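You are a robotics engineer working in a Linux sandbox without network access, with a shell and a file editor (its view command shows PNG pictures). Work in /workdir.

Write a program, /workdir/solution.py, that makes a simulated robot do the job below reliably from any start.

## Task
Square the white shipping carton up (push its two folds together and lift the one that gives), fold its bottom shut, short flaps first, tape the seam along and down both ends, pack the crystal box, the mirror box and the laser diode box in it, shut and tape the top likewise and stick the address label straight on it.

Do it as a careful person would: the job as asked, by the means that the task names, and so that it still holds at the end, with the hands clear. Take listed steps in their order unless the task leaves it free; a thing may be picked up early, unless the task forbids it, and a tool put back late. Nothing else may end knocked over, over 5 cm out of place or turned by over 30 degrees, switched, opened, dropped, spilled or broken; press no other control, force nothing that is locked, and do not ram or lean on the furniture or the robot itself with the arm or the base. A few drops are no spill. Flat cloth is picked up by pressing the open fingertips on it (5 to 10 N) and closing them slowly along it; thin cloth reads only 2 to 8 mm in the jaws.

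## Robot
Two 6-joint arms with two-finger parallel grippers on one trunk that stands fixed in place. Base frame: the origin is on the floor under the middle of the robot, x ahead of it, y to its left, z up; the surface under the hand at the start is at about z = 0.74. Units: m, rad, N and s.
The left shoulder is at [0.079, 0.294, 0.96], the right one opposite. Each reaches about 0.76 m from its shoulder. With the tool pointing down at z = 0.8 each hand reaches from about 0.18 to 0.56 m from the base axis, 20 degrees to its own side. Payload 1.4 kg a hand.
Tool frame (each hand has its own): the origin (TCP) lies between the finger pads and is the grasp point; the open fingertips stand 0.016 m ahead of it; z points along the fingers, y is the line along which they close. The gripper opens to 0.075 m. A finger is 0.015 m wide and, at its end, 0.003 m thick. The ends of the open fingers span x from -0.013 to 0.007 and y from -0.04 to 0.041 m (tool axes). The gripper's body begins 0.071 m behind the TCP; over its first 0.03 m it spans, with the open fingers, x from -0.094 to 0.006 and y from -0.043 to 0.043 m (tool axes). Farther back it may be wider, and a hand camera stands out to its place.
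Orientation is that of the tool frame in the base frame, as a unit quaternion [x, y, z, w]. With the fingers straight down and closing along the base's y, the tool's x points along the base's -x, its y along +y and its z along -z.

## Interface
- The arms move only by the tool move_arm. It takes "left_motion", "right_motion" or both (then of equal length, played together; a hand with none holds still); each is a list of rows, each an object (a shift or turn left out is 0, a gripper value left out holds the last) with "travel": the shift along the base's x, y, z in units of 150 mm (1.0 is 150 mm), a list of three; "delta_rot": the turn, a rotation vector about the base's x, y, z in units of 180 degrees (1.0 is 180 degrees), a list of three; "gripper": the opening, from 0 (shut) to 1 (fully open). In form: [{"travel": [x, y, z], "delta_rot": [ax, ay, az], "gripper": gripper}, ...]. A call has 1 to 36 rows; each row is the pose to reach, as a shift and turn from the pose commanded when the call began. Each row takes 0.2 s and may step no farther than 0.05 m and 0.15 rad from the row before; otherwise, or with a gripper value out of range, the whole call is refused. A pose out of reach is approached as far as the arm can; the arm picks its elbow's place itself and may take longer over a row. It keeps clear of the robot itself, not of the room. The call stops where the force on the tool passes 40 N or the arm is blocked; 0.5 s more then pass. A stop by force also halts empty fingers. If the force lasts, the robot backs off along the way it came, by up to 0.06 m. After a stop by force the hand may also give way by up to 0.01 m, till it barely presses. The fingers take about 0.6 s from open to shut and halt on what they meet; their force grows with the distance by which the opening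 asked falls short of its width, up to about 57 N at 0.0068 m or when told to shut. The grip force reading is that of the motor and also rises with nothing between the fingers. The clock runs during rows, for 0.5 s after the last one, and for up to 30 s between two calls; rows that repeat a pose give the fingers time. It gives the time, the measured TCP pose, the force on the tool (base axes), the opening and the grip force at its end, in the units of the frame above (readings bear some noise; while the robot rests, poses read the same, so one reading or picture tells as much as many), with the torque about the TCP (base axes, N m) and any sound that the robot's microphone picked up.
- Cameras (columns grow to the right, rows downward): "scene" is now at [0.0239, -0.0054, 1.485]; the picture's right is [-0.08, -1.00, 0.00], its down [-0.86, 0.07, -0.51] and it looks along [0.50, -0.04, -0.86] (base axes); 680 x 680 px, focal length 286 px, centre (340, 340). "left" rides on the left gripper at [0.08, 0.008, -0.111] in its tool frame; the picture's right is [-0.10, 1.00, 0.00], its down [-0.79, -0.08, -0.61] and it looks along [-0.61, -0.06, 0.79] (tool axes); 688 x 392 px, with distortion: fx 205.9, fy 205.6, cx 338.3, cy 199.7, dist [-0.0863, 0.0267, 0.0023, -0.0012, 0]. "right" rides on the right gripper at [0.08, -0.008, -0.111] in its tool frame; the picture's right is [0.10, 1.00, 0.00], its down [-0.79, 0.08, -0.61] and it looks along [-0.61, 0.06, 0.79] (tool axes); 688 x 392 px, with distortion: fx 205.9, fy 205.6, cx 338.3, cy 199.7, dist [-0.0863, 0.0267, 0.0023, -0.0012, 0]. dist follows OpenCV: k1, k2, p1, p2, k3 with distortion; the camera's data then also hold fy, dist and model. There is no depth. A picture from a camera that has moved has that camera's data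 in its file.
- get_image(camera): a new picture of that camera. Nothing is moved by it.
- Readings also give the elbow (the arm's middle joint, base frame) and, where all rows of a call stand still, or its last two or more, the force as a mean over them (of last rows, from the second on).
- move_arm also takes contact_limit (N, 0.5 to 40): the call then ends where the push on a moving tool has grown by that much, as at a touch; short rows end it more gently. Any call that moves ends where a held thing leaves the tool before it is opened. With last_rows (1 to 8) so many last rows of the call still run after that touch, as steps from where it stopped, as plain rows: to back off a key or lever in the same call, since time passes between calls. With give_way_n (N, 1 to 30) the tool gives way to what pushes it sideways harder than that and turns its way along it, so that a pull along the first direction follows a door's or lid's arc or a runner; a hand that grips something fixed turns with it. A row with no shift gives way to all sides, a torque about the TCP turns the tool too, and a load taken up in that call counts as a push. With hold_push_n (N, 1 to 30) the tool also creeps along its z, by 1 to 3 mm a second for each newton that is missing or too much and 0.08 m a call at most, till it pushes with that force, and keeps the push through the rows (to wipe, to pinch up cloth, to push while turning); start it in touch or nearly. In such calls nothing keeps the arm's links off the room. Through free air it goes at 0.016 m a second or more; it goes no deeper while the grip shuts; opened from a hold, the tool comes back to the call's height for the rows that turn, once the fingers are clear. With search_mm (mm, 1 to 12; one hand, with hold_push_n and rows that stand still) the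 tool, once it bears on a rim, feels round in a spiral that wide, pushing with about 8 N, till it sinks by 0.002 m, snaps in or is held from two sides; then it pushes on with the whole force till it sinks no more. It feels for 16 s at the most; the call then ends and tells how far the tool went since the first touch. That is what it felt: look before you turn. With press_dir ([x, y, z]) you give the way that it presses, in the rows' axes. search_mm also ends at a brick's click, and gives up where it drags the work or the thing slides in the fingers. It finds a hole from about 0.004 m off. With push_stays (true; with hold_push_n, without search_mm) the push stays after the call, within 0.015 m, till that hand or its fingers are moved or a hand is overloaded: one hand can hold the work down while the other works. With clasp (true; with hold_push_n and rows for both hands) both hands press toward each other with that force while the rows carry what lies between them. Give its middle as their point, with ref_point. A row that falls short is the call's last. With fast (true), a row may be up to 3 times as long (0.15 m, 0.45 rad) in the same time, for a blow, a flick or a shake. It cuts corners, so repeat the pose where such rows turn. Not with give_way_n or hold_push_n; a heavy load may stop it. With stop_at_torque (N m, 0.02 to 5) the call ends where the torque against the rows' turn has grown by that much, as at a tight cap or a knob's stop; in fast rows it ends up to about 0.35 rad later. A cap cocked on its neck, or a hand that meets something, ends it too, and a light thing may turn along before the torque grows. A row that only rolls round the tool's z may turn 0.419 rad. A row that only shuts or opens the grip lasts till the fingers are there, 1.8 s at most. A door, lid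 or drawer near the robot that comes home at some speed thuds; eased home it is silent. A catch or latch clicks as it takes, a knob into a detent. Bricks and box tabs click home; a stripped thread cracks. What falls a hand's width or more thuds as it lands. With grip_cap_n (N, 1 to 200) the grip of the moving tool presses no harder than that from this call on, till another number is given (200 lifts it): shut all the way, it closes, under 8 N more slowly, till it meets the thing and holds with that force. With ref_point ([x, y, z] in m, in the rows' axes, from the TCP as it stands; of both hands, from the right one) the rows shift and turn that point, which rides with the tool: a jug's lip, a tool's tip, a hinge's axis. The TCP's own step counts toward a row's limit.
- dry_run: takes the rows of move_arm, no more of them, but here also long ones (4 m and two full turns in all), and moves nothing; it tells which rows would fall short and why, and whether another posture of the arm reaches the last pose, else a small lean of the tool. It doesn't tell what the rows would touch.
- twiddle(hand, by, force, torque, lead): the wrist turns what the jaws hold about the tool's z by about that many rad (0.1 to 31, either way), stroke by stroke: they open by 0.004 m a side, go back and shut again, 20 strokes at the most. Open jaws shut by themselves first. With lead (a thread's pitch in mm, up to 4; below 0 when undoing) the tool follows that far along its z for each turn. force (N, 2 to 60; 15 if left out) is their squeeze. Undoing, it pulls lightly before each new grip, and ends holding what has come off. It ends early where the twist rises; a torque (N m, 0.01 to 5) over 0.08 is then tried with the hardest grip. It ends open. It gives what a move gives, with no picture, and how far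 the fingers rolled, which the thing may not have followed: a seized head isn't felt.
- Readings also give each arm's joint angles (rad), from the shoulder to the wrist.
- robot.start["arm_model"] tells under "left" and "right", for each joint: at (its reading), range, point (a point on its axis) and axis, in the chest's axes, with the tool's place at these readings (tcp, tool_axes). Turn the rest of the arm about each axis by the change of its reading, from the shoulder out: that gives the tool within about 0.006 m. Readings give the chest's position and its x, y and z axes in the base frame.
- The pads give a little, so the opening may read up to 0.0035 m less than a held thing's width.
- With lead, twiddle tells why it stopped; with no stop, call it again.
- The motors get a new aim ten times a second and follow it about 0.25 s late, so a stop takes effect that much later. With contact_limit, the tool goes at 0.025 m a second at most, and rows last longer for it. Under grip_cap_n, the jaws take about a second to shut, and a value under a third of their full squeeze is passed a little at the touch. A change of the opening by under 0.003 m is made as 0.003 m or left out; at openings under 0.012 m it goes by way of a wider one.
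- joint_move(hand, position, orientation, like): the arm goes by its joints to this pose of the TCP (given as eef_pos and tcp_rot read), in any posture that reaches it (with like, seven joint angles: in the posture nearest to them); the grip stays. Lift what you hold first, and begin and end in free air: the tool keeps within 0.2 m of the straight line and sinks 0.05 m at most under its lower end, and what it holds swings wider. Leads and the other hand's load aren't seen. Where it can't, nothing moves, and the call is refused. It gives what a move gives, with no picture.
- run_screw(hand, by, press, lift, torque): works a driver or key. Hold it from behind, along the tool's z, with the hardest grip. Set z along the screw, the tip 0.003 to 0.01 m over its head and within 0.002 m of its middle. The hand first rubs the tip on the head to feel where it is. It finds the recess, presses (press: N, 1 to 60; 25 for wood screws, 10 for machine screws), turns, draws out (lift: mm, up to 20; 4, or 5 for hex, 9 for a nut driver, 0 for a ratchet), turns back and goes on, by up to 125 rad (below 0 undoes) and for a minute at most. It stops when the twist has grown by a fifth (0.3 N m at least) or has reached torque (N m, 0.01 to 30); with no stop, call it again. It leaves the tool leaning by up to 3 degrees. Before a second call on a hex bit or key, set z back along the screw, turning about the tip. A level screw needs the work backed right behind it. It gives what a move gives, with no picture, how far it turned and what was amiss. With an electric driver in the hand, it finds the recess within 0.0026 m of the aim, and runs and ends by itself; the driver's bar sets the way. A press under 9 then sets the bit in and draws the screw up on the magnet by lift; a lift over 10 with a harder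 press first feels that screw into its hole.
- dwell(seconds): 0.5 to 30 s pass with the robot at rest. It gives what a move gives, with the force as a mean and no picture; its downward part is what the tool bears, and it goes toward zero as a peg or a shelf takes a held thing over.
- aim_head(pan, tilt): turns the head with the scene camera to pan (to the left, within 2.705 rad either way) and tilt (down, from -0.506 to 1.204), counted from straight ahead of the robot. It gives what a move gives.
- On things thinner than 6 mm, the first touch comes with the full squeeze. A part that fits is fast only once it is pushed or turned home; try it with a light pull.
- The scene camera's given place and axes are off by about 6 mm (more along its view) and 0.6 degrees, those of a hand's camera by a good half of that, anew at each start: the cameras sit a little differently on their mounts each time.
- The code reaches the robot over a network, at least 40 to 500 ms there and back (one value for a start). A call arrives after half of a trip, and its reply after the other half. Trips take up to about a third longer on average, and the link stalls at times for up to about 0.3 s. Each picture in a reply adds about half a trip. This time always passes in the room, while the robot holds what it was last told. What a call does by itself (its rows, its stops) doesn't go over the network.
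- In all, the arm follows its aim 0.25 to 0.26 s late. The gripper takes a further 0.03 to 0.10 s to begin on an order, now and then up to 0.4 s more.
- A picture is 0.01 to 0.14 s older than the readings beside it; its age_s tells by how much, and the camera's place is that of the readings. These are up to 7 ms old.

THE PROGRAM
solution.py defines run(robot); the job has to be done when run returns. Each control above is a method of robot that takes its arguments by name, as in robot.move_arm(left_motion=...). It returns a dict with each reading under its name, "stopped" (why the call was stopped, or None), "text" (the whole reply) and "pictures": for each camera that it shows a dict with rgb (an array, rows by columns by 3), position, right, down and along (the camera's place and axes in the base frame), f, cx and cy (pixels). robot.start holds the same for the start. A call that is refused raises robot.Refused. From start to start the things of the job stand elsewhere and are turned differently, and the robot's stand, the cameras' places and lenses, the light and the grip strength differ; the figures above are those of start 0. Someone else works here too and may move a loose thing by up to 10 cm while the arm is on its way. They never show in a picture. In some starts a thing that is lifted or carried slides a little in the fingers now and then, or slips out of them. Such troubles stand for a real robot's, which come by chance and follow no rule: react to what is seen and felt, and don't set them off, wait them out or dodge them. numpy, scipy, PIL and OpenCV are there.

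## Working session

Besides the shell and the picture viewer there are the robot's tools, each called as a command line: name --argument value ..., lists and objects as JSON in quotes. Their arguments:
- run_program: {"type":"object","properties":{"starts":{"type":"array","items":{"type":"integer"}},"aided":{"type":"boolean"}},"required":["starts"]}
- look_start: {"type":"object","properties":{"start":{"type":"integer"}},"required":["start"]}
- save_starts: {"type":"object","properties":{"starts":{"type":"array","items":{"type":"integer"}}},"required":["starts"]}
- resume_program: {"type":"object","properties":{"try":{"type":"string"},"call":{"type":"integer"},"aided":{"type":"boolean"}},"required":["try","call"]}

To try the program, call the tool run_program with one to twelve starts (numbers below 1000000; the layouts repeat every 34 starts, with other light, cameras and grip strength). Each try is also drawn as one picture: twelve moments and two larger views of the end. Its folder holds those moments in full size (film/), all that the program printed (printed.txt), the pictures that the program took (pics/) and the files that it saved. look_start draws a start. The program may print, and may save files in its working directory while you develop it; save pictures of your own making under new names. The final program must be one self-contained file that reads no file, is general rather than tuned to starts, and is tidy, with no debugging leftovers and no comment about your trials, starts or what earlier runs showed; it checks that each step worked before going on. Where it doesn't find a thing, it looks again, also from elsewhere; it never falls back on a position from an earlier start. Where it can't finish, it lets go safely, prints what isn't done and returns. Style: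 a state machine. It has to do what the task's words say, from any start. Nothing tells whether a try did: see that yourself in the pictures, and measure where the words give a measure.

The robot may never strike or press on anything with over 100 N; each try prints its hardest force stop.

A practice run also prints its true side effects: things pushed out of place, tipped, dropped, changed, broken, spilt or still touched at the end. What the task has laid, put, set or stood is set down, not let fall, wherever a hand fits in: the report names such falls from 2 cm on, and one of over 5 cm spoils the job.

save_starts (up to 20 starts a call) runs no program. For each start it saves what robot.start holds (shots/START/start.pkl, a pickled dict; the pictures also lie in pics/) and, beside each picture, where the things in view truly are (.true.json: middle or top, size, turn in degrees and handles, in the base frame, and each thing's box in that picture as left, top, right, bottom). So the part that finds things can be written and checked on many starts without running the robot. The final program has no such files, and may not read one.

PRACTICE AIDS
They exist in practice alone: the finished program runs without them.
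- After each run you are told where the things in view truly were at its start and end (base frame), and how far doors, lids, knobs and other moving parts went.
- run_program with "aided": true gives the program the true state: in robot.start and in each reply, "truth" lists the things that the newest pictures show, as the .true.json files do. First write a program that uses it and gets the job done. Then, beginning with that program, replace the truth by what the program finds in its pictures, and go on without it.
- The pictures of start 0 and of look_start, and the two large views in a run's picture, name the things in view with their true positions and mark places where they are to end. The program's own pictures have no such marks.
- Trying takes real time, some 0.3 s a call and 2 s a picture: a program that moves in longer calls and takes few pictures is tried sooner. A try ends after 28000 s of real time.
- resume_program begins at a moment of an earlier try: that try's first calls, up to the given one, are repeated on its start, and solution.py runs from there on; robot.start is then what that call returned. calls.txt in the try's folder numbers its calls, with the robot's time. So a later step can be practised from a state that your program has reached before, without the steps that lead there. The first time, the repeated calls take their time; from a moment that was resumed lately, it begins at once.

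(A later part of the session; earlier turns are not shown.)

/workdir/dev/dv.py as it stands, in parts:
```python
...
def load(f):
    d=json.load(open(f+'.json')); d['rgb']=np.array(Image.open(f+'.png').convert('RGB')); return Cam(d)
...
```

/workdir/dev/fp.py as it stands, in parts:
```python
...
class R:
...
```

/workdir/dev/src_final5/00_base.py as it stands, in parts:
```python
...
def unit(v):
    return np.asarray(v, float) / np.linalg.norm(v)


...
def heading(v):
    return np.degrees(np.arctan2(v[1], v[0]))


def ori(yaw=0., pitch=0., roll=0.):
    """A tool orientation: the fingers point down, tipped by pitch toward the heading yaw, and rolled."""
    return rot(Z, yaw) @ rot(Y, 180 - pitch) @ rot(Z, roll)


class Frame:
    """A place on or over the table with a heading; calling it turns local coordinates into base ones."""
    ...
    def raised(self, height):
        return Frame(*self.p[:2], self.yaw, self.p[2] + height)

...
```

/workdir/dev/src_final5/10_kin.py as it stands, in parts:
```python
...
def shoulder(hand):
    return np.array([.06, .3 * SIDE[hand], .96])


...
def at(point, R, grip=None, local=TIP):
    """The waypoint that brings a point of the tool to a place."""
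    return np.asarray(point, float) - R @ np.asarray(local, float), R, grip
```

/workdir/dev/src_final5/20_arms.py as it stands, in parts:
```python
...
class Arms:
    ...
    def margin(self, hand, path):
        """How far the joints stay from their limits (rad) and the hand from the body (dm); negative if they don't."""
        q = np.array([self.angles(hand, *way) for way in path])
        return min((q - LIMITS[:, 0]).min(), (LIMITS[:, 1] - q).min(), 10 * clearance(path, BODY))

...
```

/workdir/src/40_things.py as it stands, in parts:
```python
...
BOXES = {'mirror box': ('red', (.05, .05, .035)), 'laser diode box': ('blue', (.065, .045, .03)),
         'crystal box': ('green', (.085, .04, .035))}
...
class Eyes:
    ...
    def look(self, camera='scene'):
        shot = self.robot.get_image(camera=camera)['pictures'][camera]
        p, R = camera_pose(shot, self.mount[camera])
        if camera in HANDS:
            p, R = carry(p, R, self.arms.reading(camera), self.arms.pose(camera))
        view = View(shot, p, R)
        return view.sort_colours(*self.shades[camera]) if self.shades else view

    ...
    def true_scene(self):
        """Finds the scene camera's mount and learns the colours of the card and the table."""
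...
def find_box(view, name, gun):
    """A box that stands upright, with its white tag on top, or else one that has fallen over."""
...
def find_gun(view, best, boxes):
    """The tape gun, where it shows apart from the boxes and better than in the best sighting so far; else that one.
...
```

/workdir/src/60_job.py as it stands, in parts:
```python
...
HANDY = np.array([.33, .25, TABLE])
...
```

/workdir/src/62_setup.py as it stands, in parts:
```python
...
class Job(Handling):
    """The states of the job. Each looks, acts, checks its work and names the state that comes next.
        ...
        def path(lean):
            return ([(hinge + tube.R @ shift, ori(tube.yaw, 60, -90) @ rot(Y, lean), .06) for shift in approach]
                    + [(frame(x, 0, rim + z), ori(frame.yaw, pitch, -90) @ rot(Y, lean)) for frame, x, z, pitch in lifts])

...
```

```bash
cd /workdir; cat > /tmp/o.py <<'E'
import sys; sys.path.insert(0,'/workdir/dev')
from fp import *
def fb(v,n,gun):
    b=find_box(v,n,gun); return '-' if b is None else f"{b.p[0]:.3f},{b.p[1]:.3f},{b.yaw%180:.0f}"+('' if b.size==BOXES[n][1] else f'!{b.size[2]}')
if sys.argv[1]=='0':
  for run,nums in (('188_start252',(8,58,72,89,105,356)),('188_start243',(584,599,633))):
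    J=Job(R()); J.robot.pic=f'runs/{run}/pics/003_scene.png'; J.eyes.true_scene()
    for n in nums:
        J.robot.pic=f'runs/{run}/pics/{n:03d}_scene.png'; v=J.eyes.look(); print(run,n,fb(v,'laser diode box',Frame(.3,-.5,0)))
  arms=J.arms
  for p in ([.2,.039,.77],[.225,.036,.77],[.19,.15,.77]):
    p=np.array(p); pts=np.linspace(p,p+.08*unit((HANDY-p)*[1,1,0]),5); outward=heading(p-shoulder('left'))
    print(p,[(pitch,yaw,round(arms.margin('left',[raised(at(pts[0],R_),.07,0.)]+[at(q,R_) for q in pts]),2)) for pitch in (15,25,35,42,55) for yaw in (0,45,90) for R_ in [ori(outward-yaw,pitch)]])
runs=[d for d in sorted(glob.glob('runs/*')) if glob.glob(d+'/pics/009_scene.png')]
for d in runs[int(sys.argv[1])::2]:
    J=Job(R()); J.robot.pic=d+'/pics/003_scene.png'
    try: J.eyes.true_scene()
    except Exception as e: continue
    o=d[5:]
    for pic in (d+'/pics/009_scene.png',sorted(glob.glob(d+'/pics/*_scene.png'))[-1]):
        J.robot.pic=pic; v=J.eyes.look(); gun=find_gun(v,(None,None,.45),[])[0] or Frame(0,-.6,0)
        r=[fb(v,n,gun) for n in BOXES]; o+=' | '+' '.join(x if '!' in x or x=='-' or '009' not in pic else 'ok' for x in r)
    print(o,flush=True)
E
(python3 /tmp/o.py 0 > /tmp/o0.txt 2>&1 & python3 /tmp/o.py 1 > /tmp/o1.txt 2>&1; wait); cat /tmp/o0.txt /tmp/o1.txt | grep -v "ok ok ok | - - -"; grep -c "ok ok ok | - - -" /tmp/o0.txt /tmp/o1.txt
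```

```text
188_start252 8 0.227,0.036,59
188_start252 58 0.226,0.036,62
188_start252 72 0.227,0.036,59
188_start252 89 0.220,0.041,64
188_start252 105 0.199,0.040,78
188_start252 356 0.198,0.040,78
188_start243 584 0.442,0.268,146!0.065
188_start243 599 0.442,0.269,159!0.065
188_start243 633 0.442,0.268,146!0.065
[0.2   0.039 0.77 ] [(15, 0, np.float64(-0.32)), (15, 45, np.float64(-0.24)), (15, 90, np.float64(-0.25)), (25, 0, np.float64(-0.35)), (25, 45, np.float64(-0.23)), (25, 90, np.float64(-0.19)), (35, 0, np.float64(-0.46)), (35, 45, np.float64(-0.2)), (35, 90, np.float64(-0.09)), (42, 0, np.float64(-0.6)), (42, 45, np.float64(-0.18)), (42, 90, np.float64(-0.21)), (55, 0, np.float64(-0.6)), (55, 45, np.float64(-0.15)), (55, 90, np.float64(-0.43))]
[0.225 0.036 0.77 ] [(15, 0, np.float64(-0.14)), (15, 45, np.float64(-0.04)), (15, 90, np.float64(-0.1)), (25, 0, np.float64(-0.22)), (25, 45, np.float64(-0.01)), (25, 90, np.float64(-0.01)), (35, 0, np.float64(-0.4)), (35, 45, np.float64(0.01)), (35, 90, np.float64(-0.07)), (42, 0, np.float64(-0.43)), (42, 45, np.float64(0.02)), (42, 90, np.float64(-0.18)), (55, 0, np.float64(-0.43)), (55, 45, np.float64(0.04)), (55, 90, np.float64(-0.41))]
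[0.19 0.15 0.77] [(15, 0, np.float64(-0.37)), (15, 45, np.float64(-0.37)), (15, 90, np.float64(-0.34)), (25, 0, np.float64(-0.41)), (25, 45, np.float64(-0.37)), (25, 90, np.float64(-0.28)), (35, 0, np.float64(-0.47)), (35, 45, np.float64(-0.39)), (35, 90, np.float64(-0.23)), (42, 0, np.float64(-0.64)), (42, 45, np.float64(-0.39)), (42, 90, np.float64(-0.35)), (55, 0, np.float64(-2.3)), (55, 45, np.float64(-0.41)), (55, 90, np.float64(-0.56))]
173_start234 | ok ok ok | 0.327,0.183,71 0.336,0.315,30 0.415,0.218,106
175_start238 | ok ok ok | 0.394,0.292,64 0.352,0.154,180 0.468,0.185,127
173_start223 | ok ok ok | 0.396,0.295,86 0.479,0.206,22 0.363,0.166,156
173_start229 | ok ok ok | 0.549,0.171,59 0.499,0.272,111 0.431,0.153,5
174_start238 | ok ok ok | 0.392,0.292,65 0.351,0.154,2 0.468,0.185,128
187_start243 | ok ok ok | 0.333,0.239,79 0.379,0.325,135 0.282,0.153,173
188_start243 | ok ok ok | - 0.442,0.268,146!0.065 0.431,-0.050,82
188_start252 | ok ok ok | 0.393,0.320,6 0.198,0.040,78 0.297,0.219,172
/tmp/o0.txt:15
/tmp/o1.txt:13
```

```bash
cd /workdir; sed -n 70,140p dev/harness.py; cat dev/build.py | head -50; cat dev/lg.sh; python3 dev/build.py stop=clear_gun,bottom,0
```

```text
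                    if _J[0].way_back[h] and ('gun' in n) == (h == 'right') and 'carton' not in n and 'label' not in n:
                        p, R = s.pose(h); c = R.T @ (np.array(t['centre']) - p)
                        if np.linalg.norm(c) < (.15 if h == 'right' else .04): o += f" H{np.round(c * 1e3).astype(int).tolist()} gf{s.last[h + '_grip_force']:.0f}"
        log(o.replace(', ', ','), _H[0], s.last['stopped'] or '', '|', _trs())
        for kk, vv in s.last.items():
            if 'out of reach' in kk: log('   OOR', kk[:5], vv, [(np.round(s.reading(h)[0], 3).tolist(), np.round(s.last[h + '_joint angles'], 2).tolist()) for h in HANDS if h in kk])
Arms.move = _move
def _spy(name):
    f = globals()[name]
    def w(*a, **k):
        o = f(*a, **k); log('  ?', name, *[x for x in a if isinstance(x, (str, int, float))], _ff(o) if o is None or isinstance(o, Frame) else (_ff(o[0]), np.round(o[1], 1).tolist() if np.isscalar(o[1]) else o[1] is GUN), *[round(float(x), 2) for x in (o[2:] if isinstance(o, tuple) else ())], _trc()); return o
    globals()[name] = w
for _n in [n for n in list(globals()) if n.startswith('find_') or n == 'refine']: _spy(_n)
def _wrap_state(name):
    f = getattr(Job, name)
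    def w(self):
        _MEM.append(dict(call=_N[0], state=name, job={k: (('F', *v.pose) if isinstance(v, Frame) else {n: ('B', *b.pose, BOXES[n][0], b.size) for n, b in v.items()} if k == 'boxes' else v) for k, v in vars(self).items() if k not in ('robot', 'arms', 'eyes', 'survey')},
                         arms={k: v for k, v in vars(self.arms).items() if k not in ('robot', 'last')}, eyes={k: v for k, v in vars(self.eyes).items() if k not in ('robot', 'arms')}))
        _MEM[-1] = _pk.loads(_pk.dumps(_MEM[-1])); _pk.dump(_MEM, open('memo.pkl', 'wb'))
        log(f'== {name} {self.end} call {_N[0]} t {self.robot.t:.0f} |', _trs())
        if STOP and name == STOP[0] and self.end == STOP[1] and self.strips >= STOP[2] and len(_MEM) > 1: return None
        try: return f(self)
        except Exception as e: log('!!', name, repr(e)); raise
    w.__name__ = name; setattr(Job, name, w)
for _n in STATES: _wrap_state(_n)
def run(robot):
    j = _J[0] = Job(_Rob(robot))
    if RESUME:
        m = _pk.loads(_b64.b64decode(RESUME)); _N[0] = m['call']; un = lambda v: Frame(*v[1:]) if isinstance(v, tuple) and isinstance(v[0], str) else {n: Box(Frame(*b[1:4]), *(b[4:] or BOXES[n])) if n in BOXES else b for n, b in v.items()} if isinstance(v, dict) else v
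        vars(j).update({k: un(v) for k, v in m['job'].items()}); vars(j.arms).update(m['arms']); vars(j.eyes).update(m['eyes']); j.survey = getattr(j, m['state'])
    try: j.run()
    except Exception: log(_tb.format_exc()); print(_tb.format_exc()[-600:])
    log('END', _trs(), {h: np.round(np.r_[np.degrees(e[:6]), e[6:] * 1e3], 1).tolist() for h, e in j.arms.error.items()})
    if KEEP: _pk.dump(_PICS, open('pics.pkl', 'wb'))
"""build.py [final] [stop=state,end,strips] [keep] [resume=RUN:state[:nth]]"""
import sys,glob,re,pickle,base64,py_compile
src=''.join(open(f).read() for f in sorted(glob.glob('/workdir/src/*.py'))); A=dict((a.split('=')+[''])[:2] for a in sys.argv[1:])
if 'final' not in A:
    states=sorted(set(re.findall(r'(?:return|else|state =) self\.(\w+)(?![\w(\[.])',src))&set(re.findall(r'def (\w+)\(self\):',src))|{'survey','spread_flaps'}); res=None
    stop=(A['stop'].split(',')+['bottom',0][len(A['stop'].split(','))-1:]) if 'stop' in A else None
    if stop: stop[2]=int(stop[2])
    if 'resume' in A:
        r=A['resume'].split(':'); d=glob.glob(f'/workdir/runs/{r[0]}')[0]; M=[m for m in pickle.load(open(d+'/memo.pkl','rb')) if m['state']==r[1]]; m=M[int(r[2]) if len(r)>2 else 0]; m['state']=A.get('as',m['state'])
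        e=m['eyes']
        if 'white' in e: e['shades']=dict.fromkeys(e['mount'],(e.pop('white'),e.pop('wood')))
        res=base64.b64encode(pickle.dumps(m)).decode(); print('resume',r[0],'call',m['call'])
    src+=f'\nSTATES={states}\nSTOP={stop}\nKEEP={"keep" in A}\nRESUME={res!r}\n'+open('/workdir/dev/harness.py').read()
else:
    sys.path.insert(0,'/workdir/dev'); from fmt import fmt
    src=fmt(re.sub(r'(?m)^ +log\(.*\n','',src))
open('/workdir/solution.py','w').write(src); py_compile.compile('/workdir/solution.py',doraise=True)
#!/bin/bash
# lg.sh run from-state [nlines] [nth]   (consecutive lines of one caller are cut to the last; ALL=1 keeps them)
f=$(ls -d /workdir/runs/$1 | tail -1)/log.txt
n=$(grep -n "^== $2" $f | sed -n "${4:-1}p" | cut -d: -f1)
tail -n +${n:-1} $f | grep -v " home:" | awk -v all=$ALL '{k=($2 ~ /^\[/)?$3:NR; if(NR>1&&(k!=pk||all))print pl; pk=k; pl=$0} END{print pl}' | head -${3:-40} | sed -E 's/ +/ /g; s/, /,/g; s/([[,(-])0\./\1./g; s/ \[[0-9]+\] [a-z_]+:/ :/; s/<[a-z_]+:[0-9]+//; s/ a[0-4] / /g; s/ m[2-9][0-9]//g; s/ t0 / /' | cut -c1-170
```

resume_program --try "188_start252" --call 85 --aided true

```text
start 252: the program ran to its end; ended at 510 s after 341 calls; force stops 0; side effects: none; picture: runs/191_start252/film.png
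truly, at the start (base frame, m): white shipping carton middle [0.347, -0.098, 0.742], turned -78.0 degrees; crystal box middle [0.295, 0.219, 0.757], turned 78.0 degrees; white shipping carton inside top [0.303, -0.107, 0.818], turned -78.0 degrees; mirror box middle [0.384, 0.075, 0.757], turned -153.0 degrees; laser diode box middle [0.225, 0.036, 0.755], turned -24.0 degrees; address label middle [0.535, 0.155, 0.815], turned -97.0 degrees; white shipping carton left bottom flap middle [0.256, -0.08, 0.748], turned to 0.0 degrees (shut 90.0, open 0.0); white shipping carton front bottom flap middle [0.26, -0.115, 0.742], turned to 0.0 degrees (shut 90.0, open 0.0); label feeder middle [0.561, 0.152, 0.777], turned -97.0 degrees; white shipping carton left wall middle [0.34, -0.063, 0.748], turned to 2.0 degrees (shut 90.0, open 0.0); white shipping carton left top flap middle [0.423, -0.046, 0.748], turned to 0.0 degrees (shut 90.0, open 0.0); white shipping carton back bottom flap middle [0.29, -0.262, 0.751], turned to 0.0 degrees (shut 90.0, open 0.0); white shipping carton front top flap middle [0.434, -0.08, 0.742], turned to 0.0 degrees (shut 90.0, open 0.0); white shipping carton back wall middle [0.377, -0.245, 0.751], turned to 178.0 degrees (shut 90.0, open 0.0); white shipping carton back top flap middle [0.464, -0.227, 0.751], turned to 0.0 degrees (shut 90.0, open 0.0)
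truly, at the end (base frame, m): white shipping carton middle [0.347, -0.098, 0.742], turned -78.0 degrees; crystal box middle [0.295, 0.219, 0.757], turned 78.0 degrees; white shipping carton inside top [0.303, -0.107, 0.818], turned -78.0 degrees; mirror box middle [0.393, 0.322, 0.757], turned -176.0 degrees; laser diode box middle [0.2, 0.039, 0.755], turned -14.0 degrees; address label middle [0.535, 0.155, 0.815], turned -97.0 degrees; red tape gun middle [0.418, -0.451, 0.769], turned 5.0 degrees; white shipping carton back bottom flap middle [0.29, -0.262, 0.751], turned to 0.0 degrees (shut 90.0, open 0.0); white shipping carton back wall middle [0.377, -0.245, 0.751], turned to 178.0 degrees (shut 90.0, open 0.0); white shipping carton back top flap middle [0.464, -0.227, 0.751], turned to 0.0 degrees (shut 90.0, open 0.0); label feeder middle [0.561, 0.152, 0.777], turned -97.0 degrees
truly, parts that move: white shipping carton left bottom flap turns from 90 (shut) to 0 (open) degrees: 0 at the start, 0 to 0 on the way, 0 at the end; white shipping carton front bottom flap turns from 90 (shut) to 0 (open) degrees: 0 at the start, 0 to 0 on the way, 0 at the end; white shipping carton left wall turns from 90 (shut) to 0 (open) degrees: 2 at the start, 2 to 2 on the way, 2 at the end; white shipping carton left top flap turns from 90 (shut) to 0 (open) degrees: 0 at the start, 0 to 0 on the way, 0 at the end; white shipping carton back bottom flap turns from 90 (shut) to 0 (open) degrees: 0 at the start, 0 to 0 on the way, 0 at the end; white shipping carton front top flap turns from 90 (shut) to 0 (open) degrees: 0 at the start, 0 to 0 on the way, 0 at the end; white shipping carton back wall turns from 90 (shut) to 0 (open) degrees: 178 at the start, 178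 to 178 on the way, 178 at the end; white shipping carton back top flap turns from 90 (shut) to 0 (open) degrees: 0 at the start, 0 to 0 on the way, 0 at the end
make_room: a pose is out of reach
make_room: a pose is out of reach
make_room: something is in the way to the laser diode box
ease_off: a pose is out of reach
home: a pose is out of reach
make_room: the laser diode box had to be dragged within reach
make_room: something is in the way to the laser diode box
make_room: something is in the way to the laser diode box
make_room: something is in the way to the laser diode box
ease_off: a pose is out of reach
make_room: the laser diode box had to be dragged within reach
make_room: something is in the way to the laser diode box
ease_off: a pose is out of reach
home: a pose is out of reach
make_room: something is in the way to the laser diode box
make_room: something is in the way to the laser diode box
ease_off: a pose is out of reach
Not done: make_room (bottom) and all that follows it.
```

```bash
cd /workdir; ALL=1 bash dev/lg.sh 191_start252 make_room 400 | grep -v "^ dry" | cut -c1-200 | sed -n '1,14p;52,100p'
```

```text
== make_room bottom call 33 t 206 | C[.347,-.098,.742] y-78 rz0.744 w2
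 ? find_box laser diode box (.198,.040,78.9) T(.347,-.098,12.0)
 48 :936 l e[0,3,0] F[0,-1,0] g75 | C[.347,-.098,.742] y-78 rz0.744 w2
 ODD {'left hand out of reach,approached as far as the arm can': "row 2 (row 2: the arm would meet the robot's body; short by 0.015 m and 0.0 rad)"}
 49 :937 l e[0,0,0] F[-2,-3,-12] g75 m3 | C[.347,-.098,.742] y-78 rz0.744 w2
 OOR left row 2 (row 2: the arm would meet the robot's body; short by 0.015 m and 0.0 rad) [([.206,.065,.869],[.83,.12,.0,2.17,.75,1.06,-.89])]
!! make_room Failed('a pose is out of reach')
 51 :980 l e[-2,3,13] F[-1,-3,-9] g75 m3 | C[.347,-.098,.742] y-78 rz0.744 w2
 52 :983 l e[-2,3,13] F[-1,-3,-9] g75 m3 | C[.347,-.098,.742] y-78 rz0.744 w2
 53 :985 l e[-3,1,13] F[-1,-2,-8] g75 m16 | C[.347,-.098,.742] y-78 rz0.744 w2
== make_room bottom call 54 t 225 | C[.347,-.098,.742] y-78 rz0.744 w2
 ? find_box laser diode box (.199,.040,77.4) T(.347,-.098,12.0)
 69 :936 l e[-1,2,1] F[0,-1,-1] g75 | C[.347,-.098,.742] y-78 rz0.744 w2
 ODD {'left hand out of reach,approached as far as the arm can': "row 2 (row 2: the arm would meet the robot's body; short by 0.015 m and 0.0 rad)"}
 ODD {'left hand out of reach,approached as far as the arm can': 'row 9 (row 9: joint 4 at its end (1 is at the shoulder); short by 0.005 m and 0.052 rad)'}
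!! make_room Failed('the laser diode box had to be dragged within reach')
 129 :980 l e[-1,0,1] F[0,0,-1] g0 m0 | C[.347,-.098,.742] y-78 rz0.744 w2
 130 :983 l e[-1,0,1] F[0,0,-2] g12 m0 | C[.347,-.098,.742] y-78 rz0.744 w2
 131 :985 l e[-4,1,-8] a28 F[-1,0,1] g12 m-26 | C[.347,-.098,.742] y-78 rz0.744 w2
== make_room bottom call 132 t 300 | C[.347,-.098,.742] y-78 rz0.744 w2
 ? find_box laser diode box (.199,.040,77.4) T(.347,-.098,12.0)
 136 :936 l e[1,1,2] F[0,-1,-2] g75 | C[.347,-.098,.742] y-78 rz0.744 w2
 ODD {'left hand out of reach,approached as far as the arm can': "row 2 (row 2: the arm would meet the robot's body; short by 0.012 m and 0.0 rad)"}
 138 :937 l e[1,0,15] F[-1,-3,-11] g75 m-5 | C[.347,-.098,.742] y-78 rz0.744 w2
 ? refine (.200,.036,76.3) T(.347,-.098,12.0)
 ODD {'left hand out of reach,approached as far as the arm can': "row 1 (row 1: the arm would meet the robot's body; short by 0.011 m and 0.0 rad)"}
 ODD {'left hand out of reach,approached as far as the arm can': "row 1 (row 1: the arm would meet the robot's body; short by 0.011 m and 0.0 rad)"}
 ODD {'left hand out of reach,approached as far as the arm can': "row 1 (row 1: the arm would meet the robot's body; short by 0.011 m and 0.0 rad)"}
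 ODD {'left hand out of reach,approached as far as the arm can': "row 1 (row 1: the arm would meet the robot's body; short by 0.011 m and 0.0 rad)"}
 ODD {'left hand out of reach,approached as far as the arm can': "row 1 (row 1: the arm would meet the robot's body; short by 0.012 m and 0.0 rad)"}
 ODD {'left hand out of reach,approached as far as the arm can': "row 1 (row 1: the arm would meet the robot's body; short by 0.013 m and 0.0 rad)"}
 ODD {'left hand out of reach,approached as far as the arm can': "row 1 (row 1: the arm would meet the robot's body; short by 0.014 m and 0.0 rad)"}
 147 :942 l e[-1,5,99] F[-9,-20,-74] g75 m-5 LAG97 | C[.347,-.098,.742] y-78 rz0.744 w2
!! make_room Failed('something is in the way to the laser diode box')
 149 :980 l e[-3,6,94] F[-8,-16,-63] g75 m1 LAG94 | C[.347,-.098,.742] y-78 rz0.744 w2
 150 :983 l e[-3,6,94] F[-8,-16,-63] g75 m1 LAG94 | C[.347,-.098,.742] y-78 rz0.744 w2
 ODD {'left hand out of reach,approached as far as the arm can': 'row 7 (row 7: joint 4 at its end (1 is at the shoulder); short by 0.006 m and 0.0 rad)'}
 ODD {'left hand out of reach,approached as far as the arm can': 'row 1 (row 1: joint 4 at its end (1 is at the shoulder); short by 0.014 m and 0.0 rad)'}
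 ODD {'left hand out of reach,approached as far as the arm can': 'row 1 (row 1: joint 4 at its end (1 is at the shoulder); short by 0.014 m and 0.0 rad)'}
 ODD {'left hand out of reach,approached as far as the arm can': 'row 1 (row 1: joint 4 at its end (1 is at the shoulder); short by 0.014 m and 0.0 rad)'}
 ODD {'left hand out of reach,approached as far as the arm can': 'row 1 (row 1: joint 4 at its end (1 is at the shoulder); short by 0.014 m and 0.0 rad)'}
 ODD {'left hand out of reach,approached as far as the arm can': 'row 1 (row 1: joint 4 at its end (1 is at the shoulder); short by 0.012 m and 0.0 rad)'}
 ODD {'left hand out of reach,approached as far as the arm can': 'row 1 (row 1: joint 4 at its end (1 is at the shoulder); short by 0.008 m and 0.0 rad)'}
 158 :985 l e[-1,-10,14] a5 F[0,0,-8] g75 m-3 | C[.347,-.098,.742] y-78 rz0.744 w2
== make_room bottom call 159 t 332 | C[.347,-.098,.742] y-78 rz0.744 w2
 ? find_box laser diode box (.199,.040,76.3) T(.347,-.098,12.0)
 174 :936 l e[1,2,2] F[0,-1,-2] g75 | C[.347,-.098,.742] y-78 rz0.744 w2
 ODD {'left hand out of reach,approached as far as the arm can': "row 2 (row 2: the arm would meet the robot's body; short by 0.006 m and 0.0 rad)"}
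 176 :937 l e[2,0,9] F[-1,-2,-7] g75 m-4 | C[.347,-.098,.742] y-78 rz0.744 w2
 ? refine (.200,.036,76.0) T(.347,-.098,12.0)
 ODD {'left hand out of reach,approached as far as the arm can': "row 1 (row 1: the arm would meet the robot's body; short by 0.01 m and 0.0 rad)"}
 ODD {'left hand out of reach,approached as far as the arm can': "row 1 (row 1: the arm would meet the robot's body; short by 0.011 m and 0.0 rad)"}
 ODD {'left hand out of reach,approached as far as the arm can': "row 1 (row 1: the arm would meet the robot's body; short by 0.011 m and 0.0 rad)"}
 ODD {'left hand out of reach,approached as far as the arm can': "row 1 (row 1: the arm would meet the robot's body; short by 0.011 m and 0.0 rad)"}
 ODD {'left hand out of reach,approached as far as the arm can': "row 1 (row 1: the arm would meet the robot's body; short by 0.013 m and 0.0 rad)"}
 ODD {'left hand out of reach,approached as far as the arm can': "row 1 (row 1: the arm would meet the robot's body; short by 0.013 m and 0.0 rad)"}
 ODD {'left hand out of reach,approached as far as the arm can': "row 1 (row 1: the arm would meet the robot's body; short by 0.013 m and 0.0 rad)"}
 185 :942 l e[0,5,93] F[-8,-19,-70] g75 m-5 LAG92 | C[.347,-.098,.742] y-78 rz0.744 w2
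!! make_room Failed('something is in the way to the laser diode box')
 187 :980 l e[-2,6,87] F[-8,-15,-59] g75 m-2 LAG87 | C[.347,-.098,.742] y-78 rz0.744 w2
 188 :983 l e[-2,6,87] F[-8,-15,-58] g75 m-2 LAG87 | C[.347,-.098,.742] y-78 rz0.744 w2
 ODD {'left hand out of reach,approached as far as the arm can': 'row 8 (row 8: joint 4 at its end (1 is at the shoulder); short by 0.006 m and 0.0 rad)'}
 ODD {'left hand out of reach,approached as far as the arm can': 'row 1 (row 1: joint 4 at its end (1 is at the shoulder); short by 0.013 m and 0.0 rad)'}
```

```bash
cd /workdir; ALL=1 bash dev/lg.sh 191_start252 make_room 400 | grep -v "^ ODD\|^ OOR" | cut -c1-150 | sed -n '50,82p'; grep -n "stroke:" runs/191_start252/log.txt | cut -c1-130; grep -n "^LIMITS" -A2 src/*.py
```

```text
 dry ["row 1,2 (row 1: the arm would meet the robot's body; short by 0.072 m and 0.401 rad; no c"]
 dry ["row 1,2 (row 1: the arm would meet the robot's body; short by 0.076 m and 0.401 rad; no c"]
 dry ["row 1,2 (row 1: the arm would meet the robot's body; short by 0.076 m and 0.401 rad; no c"]
 dry ["row 1,2 (row 1: the arm would meet the robot's body; short by 0.054 m and 0.209 rad; no c"]
 dry ["row 1,2 (row 1: the arm would meet the robot's body; short by 0.076 m and 0.401 rad; no c"]
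 90 :936 l e[-2,3,0] F[0,0,0] g75 | C[.347,-.098,.742] y-78 rz0.744 w2
 92 :937 l e[-1,1,14] F[-1,0,-9] g75 m-5 | C[.347,-.098,.742] y-78 rz0.744 w2
 ? refine (.199,.037,74.8) T(.347,-.098,12.0)
 101 :942 l e[-3,5,98] a5 F[-5,-1,-61] g75 m-6 LAG97 | C[.347,-.098,.742] y-78 rz0.744 w2
!! make_room Failed('something is in the way to the laser diode box')
 103 :980 l e[-4,6,93] F[-7,1,-59] g75 m2 LAG93 | C[.347,-.098,.742] y-78 rz0.744 w2
 104 :983 l e[-4,6,93] F[-7,1,-59] g75 m2 LAG93 | C[.347,-.098,.742] y-78 rz0.744 w2
 105 :985 l e[0,0,0] F[-6,2,-50] g75 m0 LAG79 | C[.347,-.098,.742] y-78 rz0.744 w2
== make_room bottom call 106 t 271 | C[.347,-.098,.742] y-78 rz0.744 w2
 ? find_box laser diode box (.199,.040,77.9) T(.347,-.098,12.0)
 dry ["row 2,3 (row 2: the arm would meet the robot's body; short by 0.02 m and 0.0 rad; another"]
 dry ["row 2,3 (row 2: the arm would meet the robot's body; short by 0.021 m and 0.0 rad; anothe"]
 dry ["row 2,3,4,5 (row 2: the arm would meet the robot's body; short by 0.029 m and 0.0 rad; "]
 dry ["row 2,3,4,5 (row 2: the arm would meet the robot's body; short by 0.027 m and 0.0 rad; "]
 dry ["row 2,3,4,5 (row 2: the arm would meet the robot's body; short by 0.03 m and 0.0 rad; a"]
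 dry ["row 2,3 (row 2: the arm would meet the robot's body; short by 0.02 m and 0.0 rad; another"]
 dry ["row 2,3,4,5 (row 2: the arm would meet the robot's body; short by 0.026 m and 0.0 rad; "]
 dry ["row 2,3,4,5 (row 2: the arm would meet the robot's body; short by 0.024 m and 0.0 rad; "]
 dry ["row 2,3 (row 2: the arm would meet the robot's body; short by 0.021 m and 0.0 rad; anothe"]
 dry ["row 2,3,4,5 (row 2: the arm would meet the robot's body; short by 0.024 m and 0.0 rad; "]
 dry ["row 2,3,4,5 (row 2: the arm would meet the robot's body; short by 0.027 m and 0.0 rad; "]
 dry ["row 2 (row 2: the arm would meet the robot's body; short by 0.023 m and 0.0 rad; another p"]
 121 :957 l e[-11,-15,73] F[-5,-6,-40] g0 m-1 LAG74 | C[.347,-.098,.742] y-78 rz0.744 w2
 122 :958 l e[-10,-13,68] F[-5,-7,-45] g0 m-6 LAG76 | C[.347,-.098,.742] y-78 rz0.744 w2
 123 :959 l e[-1,-12,66] a7 F[0,-4,-42] g0 m-7 LAG75 | C[.347,-.098,.742] y-78 rz0.744 w2
 124 :960 l e[-12,-16,57] F[-1,-1,-29] g0 m2 LAG60 | C[.347,-.098,.742] y-78 rz0.744 w2
!! make_room Failed('the laser diode box had to be dragged within reach')
 129 :980 l e[-1,0,1] F[0,0,-1] g0 m0 | C[.347,-.098,.742] y-78 rz0.744 w2
122:  121 [278] stroke:957<box_grasp:1168 l e[-11,-15,73] a3 F[-5,-6,-40] g0 m-1 LAG74   | C[0.347, -0.098, 0.742] y-78 t0 rz0.744
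123:  122 [280] stroke:958<box_grasp:1168 l e[-10,-13,68] a3 F[-5,-7,-45] g0 m-6 LAG76   | C[0.347, -0.098, 0.742] y-78 t0 rz0.744
124:  123 [283] stroke:959<box_grasp:1168 l e[-1,-12,66] a7 F[0,-4,-42] g0 m-7 LAG75   | C[0.347, -0.098, 0.742] y-78 t0 rz0.744 w
126:  124 [285] stroke:960<box_grasp:1168 l e[-12,-16,57] a3 F[-1,-1,-29] g0 m2 LAG60   | C[0.347, -0.098, 0.742] y-78 t0 rz0.744 
130:  127 [291] home:915<stroke:961 l e[-10,-29,51] a10 F[0,5,-52] g0 m11 LAG59   | C[0.347, -0.098, 0.742] y-78 t0 rz0.744 w2
256:  247 [408] stroke:957<box_grasp:1168 l e[-1,1,4] a8 F[-1,-1,-2] g0 m-11   | C[0.347, -0.098, 0.742] y-78 t0 rz0.744 w2
257:  248 [410] stroke:958<box_grasp:1168 l e[5,-3,5] a8 F[-2,-1,-7] g0 m-11   | C[0.347, -0.098, 0.742] y-78 t0 rz0.744 w2
258:  249 [413] stroke:959<box_grasp:1168 l e[14,0,-6] a21 F[0,0,-1] g0 m-25   | C[0.347, -0.098, 0.742] y-78 t0 rz0.744 w2
259:  250 [415] stroke:960<box_grasp:1168 l e[-1,0,-1] a0 F[0,0,1] g0 m2   | C[0.347, -0.098, 0.742] y-78 t0 rz0.744 w2
260:  251 [420] home:915<stroke:961 l e[1,-1,2] a0 F[0,0,-2] g0 m11   | C[0.347, -0.098, 0.742] y-78 t0 rz0.744 w2
src/10_kin.py:7:LIMITS = np.array([[-2.5, 2.5], [-1.536, 2.059], [.464, 3.054], [-1.536, 1.536], [-1.536, 1.536], [-2.059, 2.059]])
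src/10_kin.py-8-STIFFNESS = np.array([80., 80., 80., 6.3, 6.3, 6.3])
src/10_kin.py-9-UPPER_ARM, FOREARM, WRIST, ELBOW_SET = .264, .25224, .074, .24018
```

resume_program --try "188_start252" --call 58 --aided true

```text
start 252: the program ran to its end; ended at 179 s after 48 calls; force stops 0; side effects: none; picture: runs/192_start252/film.png
truly, at the start (base frame, m): white shipping carton middle [0.347, -0.098, 0.742], turned -78.0 degrees; crystal box middle [0.295, 0.219, 0.757], turned 78.0 degrees; white shipping carton inside top [0.303, -0.107, 0.818], turned -78.0 degrees; mirror box middle [0.384, 0.075, 0.757], turned -153.0 degrees; laser diode box middle [0.225, 0.036, 0.755], turned -24.0 degrees; address label middle [0.535, 0.155, 0.815], turned -97.0 degrees; white shipping carton left bottom flap middle [0.256, -0.08, 0.748], turned to 0.0 degrees (shut 90.0, open 0.0); white shipping carton front bottom flap middle [0.26, -0.115, 0.742], turned to 0.0 degrees (shut 90.0, open 0.0); label feeder middle [0.561, 0.152, 0.777], turned -97.0 degrees; white shipping carton left wall middle [0.34, -0.063, 0.748], turned to 2.0 degrees (shut 90.0, open 0.0); white shipping carton left top flap middle [0.423, -0.046, 0.748], turned to 0.0 degrees (shut 90.0, open 0.0); white shipping carton back bottom flap middle [0.29, -0.262, 0.751], turned to 0.0 degrees (shut 90.0, open 0.0); white shipping carton front top flap middle [0.434, -0.08, 0.742], turned to 0.0 degrees (shut 90.0, open 0.0); white shipping carton back wall middle [0.377, -0.245, 0.751], turned to 178.0 degrees (shut 90.0, open 0.0); white shipping carton back top flap middle [0.464, -0.227, 0.751], turned to 0.0 degrees (shut 90.0, open 0.0)
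truly, at the end (base frame, m): white shipping carton middle [0.347, -0.098, 0.742], turned -78.0 degrees; crystal box middle [0.295, 0.219, 0.757], turned 78.0 degrees; white shipping carton inside top [0.303, -0.107, 0.818], turned -78.0 degrees; mirror box middle [0.393, 0.322, 0.757], turned -176.0 degrees; laser diode box middle [0.407, 0.151, 0.755], turned -88.0 degrees; address label middle [0.535, 0.155, 0.815], turned -97.0 degrees; red tape gun middle [0.418, -0.451, 0.769], turned 5.0 degrees; white shipping carton back bottom flap middle [0.29, -0.262, 0.751], turned to 0.0 degrees (shut 90.0, open 0.0); white shipping carton back wall middle [0.377, -0.245, 0.751], turned to 178.0 degrees (shut 90.0, open 0.0); label feeder middle [0.561, 0.152, 0.777], turned -97.0 degrees; white shipping carton back top flap middle [0.464, -0.227, 0.751], turned to 0.0 degrees (shut 90.0, open 0.0)
truly, parts that move: white shipping carton left bottom flap turns from 90 (shut) to 0 (open) degrees: 0 at the start, 0 to 0 on the way, 0 at the end; white shipping carton front bottom flap turns from 90 (shut) to 0 (open) degrees: 0 at the start, 0 to 0 on the way, 0 at the end; white shipping carton left wall turns from 90 (shut) to 0 (open) degrees: 2 at the start, 2 to 2 on the way, 2 at the end; white shipping carton left top flap turns from 90 (shut) to 0 (open) degrees: 0 at the start, 0 to 0 on the way, 0 at the end; white shipping carton back bottom flap turns from 90 (shut) to 0 (open) degrees: 0 at the start, 0 to 0 on the way, 0 at the end; white shipping carton front top flap turns from 90 (shut) to 0 (open) degrees: 0 at the start, 0 to 0 on the way, 0 at the end; white shipping carton back wall turns from 90 (shut) to 0 (open) degrees: 178 at the start, 178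 to 178 on the way, 178 at the end; white shipping carton back top flap turns from 90 (shut) to 0 (open) degrees: 0 at the start, 0 to 0 on the way, 0 at the end
```

```bash
cd /workdir; ALL=1 bash dev/lg.sh 192_start252 make_room 400 | cut -c1-170 | head -40
```

```text
== make_room bottom call 33 t 153 | C[.347,-.098,.742] y-78 rz0.744 w2
 ? find_box laser diode box (.224,.037,65.8) T(.347,-.098,12.0)
 dry []
 37 :936 l e[-2,3,1] F[0,0,0] g75 m8 | C[.347,-.098,.742] y-78 rz0.744 w2
 38 :937 l e[-1,0,2] F[0,0,-1] g75 m8 | C[.347,-.098,.742] y-78 rz0.744 w2
 ? refine (.226,.035,66.2) T(.347,-.098,12.0)
 40 :942 l e[-1,-1,3] F[0,0,-2] g75 m8 | C[.347,-.098,.742] y-78 rz0.744 w2
 41 :945 l e[-2,1,1] F[0,0,-1] g47 m8 | C[.347,-.098,.742] y-78 rz0.744 w2
 42 :1235 l e[-1,2,-3] F[0,0,2] g47 m8 H[18,1,15] gf13 | C[.347,-.098,.742] y-78 rz0.744 w2
 43 :1236 l e[-3,-1,1] F[0,0,0] g47 H[21,-2,10] gf13 | C[.347,-.098,.742] y-78 rz0.744 w2
 44 :1237 l e[-1,-1,2] F[0,0,-1] g47 H[19,-2,10] gf13 | C[.347,-.098,.742] y-78 rz0.744 w2
 45 :969 l e[-1,0,2] F[0,0,-1] g67 | C[.347,-.098,.742] y-78 rz0.744 w2
 46 :970 l e[-3,1,-3] F[0,0,1] g67 | C[.347,-.098,.742] y-78 rz0.744 w2
 ? find_box laser diode box (.407,.151,5.9) T(.347,-.098,12.0)
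== make_room bottom call 48 t 179 | C[.347,-.098,.742] y-78 rz0.744 w2
== clear_gun bottom call 48 t 179 | C[.347,-.098,.742] y-78 rz0.744 w2
END C[.347,-.098,.742] y-78 rz0.744 w2 {'left': [.5,2.2,-1.9,.2,1.2,-2.8,-6.5,-2.1,2.2],'right': [-.6,-.8,1.2,-2.4,2.0,.7,-2.6,-1.5,-2.4]}
```

```bash
cd /workdir; python3 dev/build.py stop=make_room,bottom,0
```

```text
(no output)
```

run_program --starts '[243]' --aided true

```text
start 243: the program ran to its end; ended at 65 s after 33 calls; force stops 0; side effects: none; picture: runs/193_start243/film.png
truly, at the start (base frame, m): white shipping carton middle [0.41, -0.045, 0.742], turned -90.0 degrees; crystal box middle [0.313, 0.121, 0.757], turned 116.0 degrees; white shipping carton inside top [0.365, -0.045, 0.818], turned -90.0 degrees; mirror box middle [0.416, 0.134, 0.757], turned -150.0 degrees; laser diode box middle [0.382, 0.327, 0.755], turned 46.0 degrees; address label middle [0.505, 0.17, 0.815], turned -90.0 degrees; white shipping carton front bottom flap middle [0.321, -0.045, 0.742], turned to 0.0 degrees (shut 90.0, open 0.0); white shipping carton left bottom flap middle [0.325, -0.01, 0.748], turned to 0.0 degrees (shut 90.0, open 0.0); white shipping carton back bottom flap middle [0.321, -0.195, 0.751], turned to 0.0 degrees (shut 90.0, open 0.0); white shipping carton left wall middle [0.41, -0.01, 0.748], turned to 2.0 degrees (shut 90.0, open 0.0); label feeder middle [0.531, 0.17, 0.777], turned -90.0 degrees; white shipping carton back wall middle [0.41, -0.195, 0.751], turned to 178.0 degrees (shut 90.0, open 0.0); white shipping carton left top flap middle [0.495, -0.01, 0.748], turned to 0.0 degrees (shut 90.0, open 0.0); white shipping carton front top flap middle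 [0.499, -0.045, 0.742], turned to 0.0 degrees (shut 90.0, open 0.0); white shipping carton back top flap middle [0.499, -0.195, 0.751], turned to 0.0 degrees (shut 90.0, open 0.0); red tape gun middle [0.404, -0.436, 0.769], turned 10.0 degrees
truly, at the end (base frame, m): white shipping carton middle [0.41, -0.045, 0.742], turned -90.0 degrees; crystal box middle [0.313, 0.121, 0.757], turned 116.0 degrees; white shipping carton inside top [0.365, -0.045, 0.818], turned -90.0 degrees; mirror box middle [0.416, 0.134, 0.757], turned -150.0 degrees; laser diode box middle [0.382, 0.327, 0.755], turned 46.0 degrees; address label middle [0.505, 0.17, 0.815], turned -90.0 degrees; red tape gun middle [0.404, -0.436, 0.769], turned 10.0 degrees; white shipping carton right bottom flap middle [0.325, -0.23, 0.744], turned to -0.0 degrees (shut 90.0, open 0.0); label feeder middle [0.531, 0.17, 0.777], turned -90.0 degrees; white shipping carton back bottom flap middle [0.321, -0.195, 0.751], turned to 0.0 degrees (shut 90.0, open 0.0); white shipping carton left bottom flap middle [0.325, -0.01, 0.748], turned to 0.0 degrees (shut 90.0, open 0.0); white shipping carton right wall middle [0.41, -0.23, 0.744], turned to 2.0 degrees (shut 90.0, open 0.0); white shipping carton back wall middle [0.41, -0.195, 0.751], turned to 178.0 degrees (shut 90.0, open 0.0); white shipping carton left wall middle [0.41, -0.01, 0.748], turned to 2.0 degrees (shut 90.0, open 0.0); white shipping carton front bottom flap middle [0.321, -0.045, 0.742], turned to 0.0 degrees (shut 90.0, open 0.0)
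truly, parts that move: white shipping carton front bottom flap turns from 90 (shut) to 0 (open) degrees: 0 at the start, 0 to 0 on the way, 0 at the end; white shipping carton left bottom flap turns from 90 (shut) to 0 (open) degrees: 0 at the start, 0 to 0 on the way, 0 at the end; white shipping carton back bottom flap turns from 90 (shut) to 0 (open) degrees: 0 at the start, 0 to 0 on the way, 0 at the end; white shipping carton left wall turns from 90 (shut) to 0 (open) degrees: 2 at the start, 2 to 2 on the way, 2 at the end; white shipping carton back wall turns from 90 (shut) to 0 (open) degrees: 178 at the start, 178 to 178 on the way, 178 at the end; white shipping carton left top flap turns from 90 (shut) to 0 (open) degrees: 0 at the start, 0 to 0 on the way, 0 at the end; white shipping carton front top flap turns from 90 (shut) to 0 (open) degrees: 0 at the start, 0 to 0 on the way, 0 at the end; white shipping carton back top flap turns from 90 (shut) to 0 (open) degrees: 0 at the start, 0 to 0 on the way, 0 at the end
```

```bash
cd /workdir; ls -d runs/19*; grep -n "" runs/188_start243/calls.txt | sed -n '425,470p' | cut -d: -f2 | tr '\n' ';'; python3 - <<'E'
import pickle,glob,os
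d=sorted(glob.glob('/workdir/runs/19*_start243'))[-1]
M=pickle.load(open(d+'/memo.pkl','rb')); m=M[-1]; j=m['job']; print({k:v for k,v in j.items() if k not in('boxes',)})
j.update(end='top',strips=0,carton=('F',.392,-.076,1.),gun_place=('F',.40,-.465,-110),gun=('F',.42,-.465,-110)); j['boxes']={k:v for k,v in j['boxes'].items() if 'diode' in k}
m['state']='pack'; os.makedirs('/workdir/runs/zz243',exist_ok=True); pickle.dump([m],open('/workdir/runs/zz243/memo.pkl','wb'))
E
python3 dev/build.py resume=zz243:pack stop=fold_short_flaps,top,0
```

```text
runs/190_start252
runs/191_start252
runs/192_start252
runs/193_start243
425 919.1 s get_image;426 924.0 s move_arm;427 924.5 s get_image;428 927.1 s move_arm;429 930.6 s move_arm;430 931.0 s get_image;431 931.6 s get_image;432 932.4 s get_image;433 933.3 s get_image;434 936.2 s move_arm;435 937.7 s move_arm;436 938.0 s get_image;437 939.9 s move_arm;438 941.0 s move_arm;439 942.5 s move_arm;440 944.9 s move_arm;441 947.2 s move_arm;442 947.6 s get_image;443 952.7 s move_arm;444 953.0 s get_image;445 955.8 s move_arm;446 959.2 s move_arm;447 959.6 s get_image;448 960.3 s get_image;449 961.1 s get_image;450 961.9 s get_image;451 964.8 s move_arm;452 966.4 s move_arm;453 966.8 s get_image;454 968.7 s move_arm;455 969.7 s move_arm;456 971.2 s move_arm;457 973.6 s move_arm;458 976.1 s move_arm;459 976.4 s get_image;460 981.6 s move_arm;461 982.0 s get_image;462 984.8 s move_arm;463 988.2 s move_arm;464 988.7 s get_image;465 989.3 s get_image;466 990.0 s get_image;467 990.8 s get_image;468 993.6 s move_arm;469 995.1 s move_arm;470 995.5 s get_image;{'way_back': {'left': None, 'right': None}, 'spot': ('F', np.float64(0.41), np.float64(-0.105), np.float64(0.0)), 'carton': None, 'gun': ('F', np.float64(0.31277794040002116), np.float64(-0.46649635697572756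), np.float64(9.835000264003764)), 'gun_home': ('F', np.float64(0.31277794040002116), np.float64(-0.46649635697572756), np.float64(9.835000264003764)), 'gun_place': None, 'held': None, 'label': ('F', np.float64(0.5011854764427955), np.float64(0.16853260537919368), np.float64(0.18626551728862467)), 'table_end': ('F', np.float64(0.5289130210876465), np.float64(0.4757310748100281), np.float64(89.80865478515625)), 'end': 'bottom', 'strips': 0, 'opening': 90.0}
resume zz243 call 33
```

resume_program --try "188_start243" --call 446 --aided true

```text
start 243: the program ran to its end; ended at 1034 s after 37 calls; force stops 0; side effects: none; picture: runs/194_start243/film.png
truly, at the start (base frame, m): white shipping carton middle [0.41, -0.045, 0.742], turned -90.0 degrees; crystal box middle [0.313, 0.121, 0.757], turned 116.0 degrees; white shipping carton inside top [0.365, -0.045, 0.818], turned -90.0 degrees; mirror box middle [0.416, 0.134, 0.757], turned -150.0 degrees; laser diode box middle [0.382, 0.327, 0.755], turned 46.0 degrees; address label middle [0.505, 0.17, 0.815], turned -90.0 degrees; white shipping carton front bottom flap middle [0.321, -0.045, 0.742], turned to 0.0 degrees (shut 90.0, open 0.0); white shipping carton left bottom flap middle [0.325, -0.01, 0.748], turned to 0.0 degrees (shut 90.0, open 0.0); white shipping carton back bottom flap middle [0.321, -0.195, 0.751], turned to 0.0 degrees (shut 90.0, open 0.0); white shipping carton left wall middle [0.41, -0.01, 0.748], turned to 2.0 degrees (shut 90.0, open 0.0); label feeder middle [0.531, 0.17, 0.777], turned -90.0 degrees; white shipping carton back wall middle [0.41, -0.195, 0.751], turned to 178.0 degrees (shut 90.0, open 0.0); white shipping carton left top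 flap middle [0.495, -0.01, 0.748], turned to 0.0 degrees (shut 90.0, open 0.0); white shipping carton front top flap middle [0.499, -0.045, 0.742], turned to 0.0 degrees (shut 90.0, open 0.0); white shipping carton back top flap middle [0.499, -0.195, 0.751], turned to 0.0 degrees (shut 90.0, open 0.0); red tape gun middle [0.404, -0.436, 0.769], turned 10.0 degrees
truly, at the end (base frame, m): white shipping carton middle [0.315, -0.077, 0.792], turned 91.0 degrees; crystal box middle [0.433, -0.05, 0.764], turned -7.0 degrees; mirror box middle [0.384, -0.137, 0.765], turned 1.0 degrees; laser diode box middle [0.373, -0.075, 0.776], turned -91.0 degrees; address label middle [0.505, 0.17, 0.815], turned -90.0 degrees; red tape gun middle [0.386, -0.563, 0.769], turned -110.0 degrees; white shipping carton right top flap middle [0.391, 0.037, 0.877], turned to -1.5 degrees (shut 90.0, open 0.0); white shipping carton left top flap middle [0.394, -0.188, 0.877], turned to -0.7 degrees (shut 90.0, open 0.0); white shipping carton right wall middle [0.391, 0.036, 0.792], turned to 89.4 degrees (shut 90.0, open 0.0); label feeder middle [0.531, 0.17, 0.777], turned -90.0 degrees; white shipping carton left wall middle [0.394, -0.188, 0.792], turned to 89.4 degrees (shut 90.0, open 0.0); white shipping carton front top flap middle [0.314, -0.077, 0.881], turned to -1.3 degrees (shut 90.0, open 0.0); white shipping carton right bottom flap middle [0.391, -0.002, 0.746], turned to 89.8 degrees (shut 90.0, open 0.0)
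truly, parts that move: white shipping carton front bottom flap turns from 90 (shut) to 0 (open) degrees: 0 at the start, -10.3 to 90.3 on the way, 90 at the end; white shipping carton left bottom flap turns from 90 (shut) to 0 (open) degrees: 0 at the start, -0.6 to 96.2 on the way, 89.8 at the end; white shipping carton back bottom flap turns from 90 (shut) to 0 (open) degrees: 0 at the start, -21.3 to 90.3 on the way, 90.1 at the end; white shipping carton left wall turns from 90 (shut) to 0 (open) degrees: 2 at the start, 2 to 135 on the way, 89.4 at the end; white shipping carton back wall turns from 90 (shut) to 0 (open) degrees: 178 at the start, 45 to 178 on the way, 90.6 at the end; white shipping carton left top flap turns from 90 (shut) to 0 (open) degrees: 0 at the start, -0.7 to 0 on the way, -0.7 at the end; white shipping carton front top flap turns from 90 (shut) to 0 (open) degrees: 0 at the start, -7 to 4.7 on the way, -1.3 at the end; white shipping carton back top flap turns from 90 (shut) to 0 (open) degrees: 0 at the start, -18.9 to 11.5 on the way, -1.3 at the end
```

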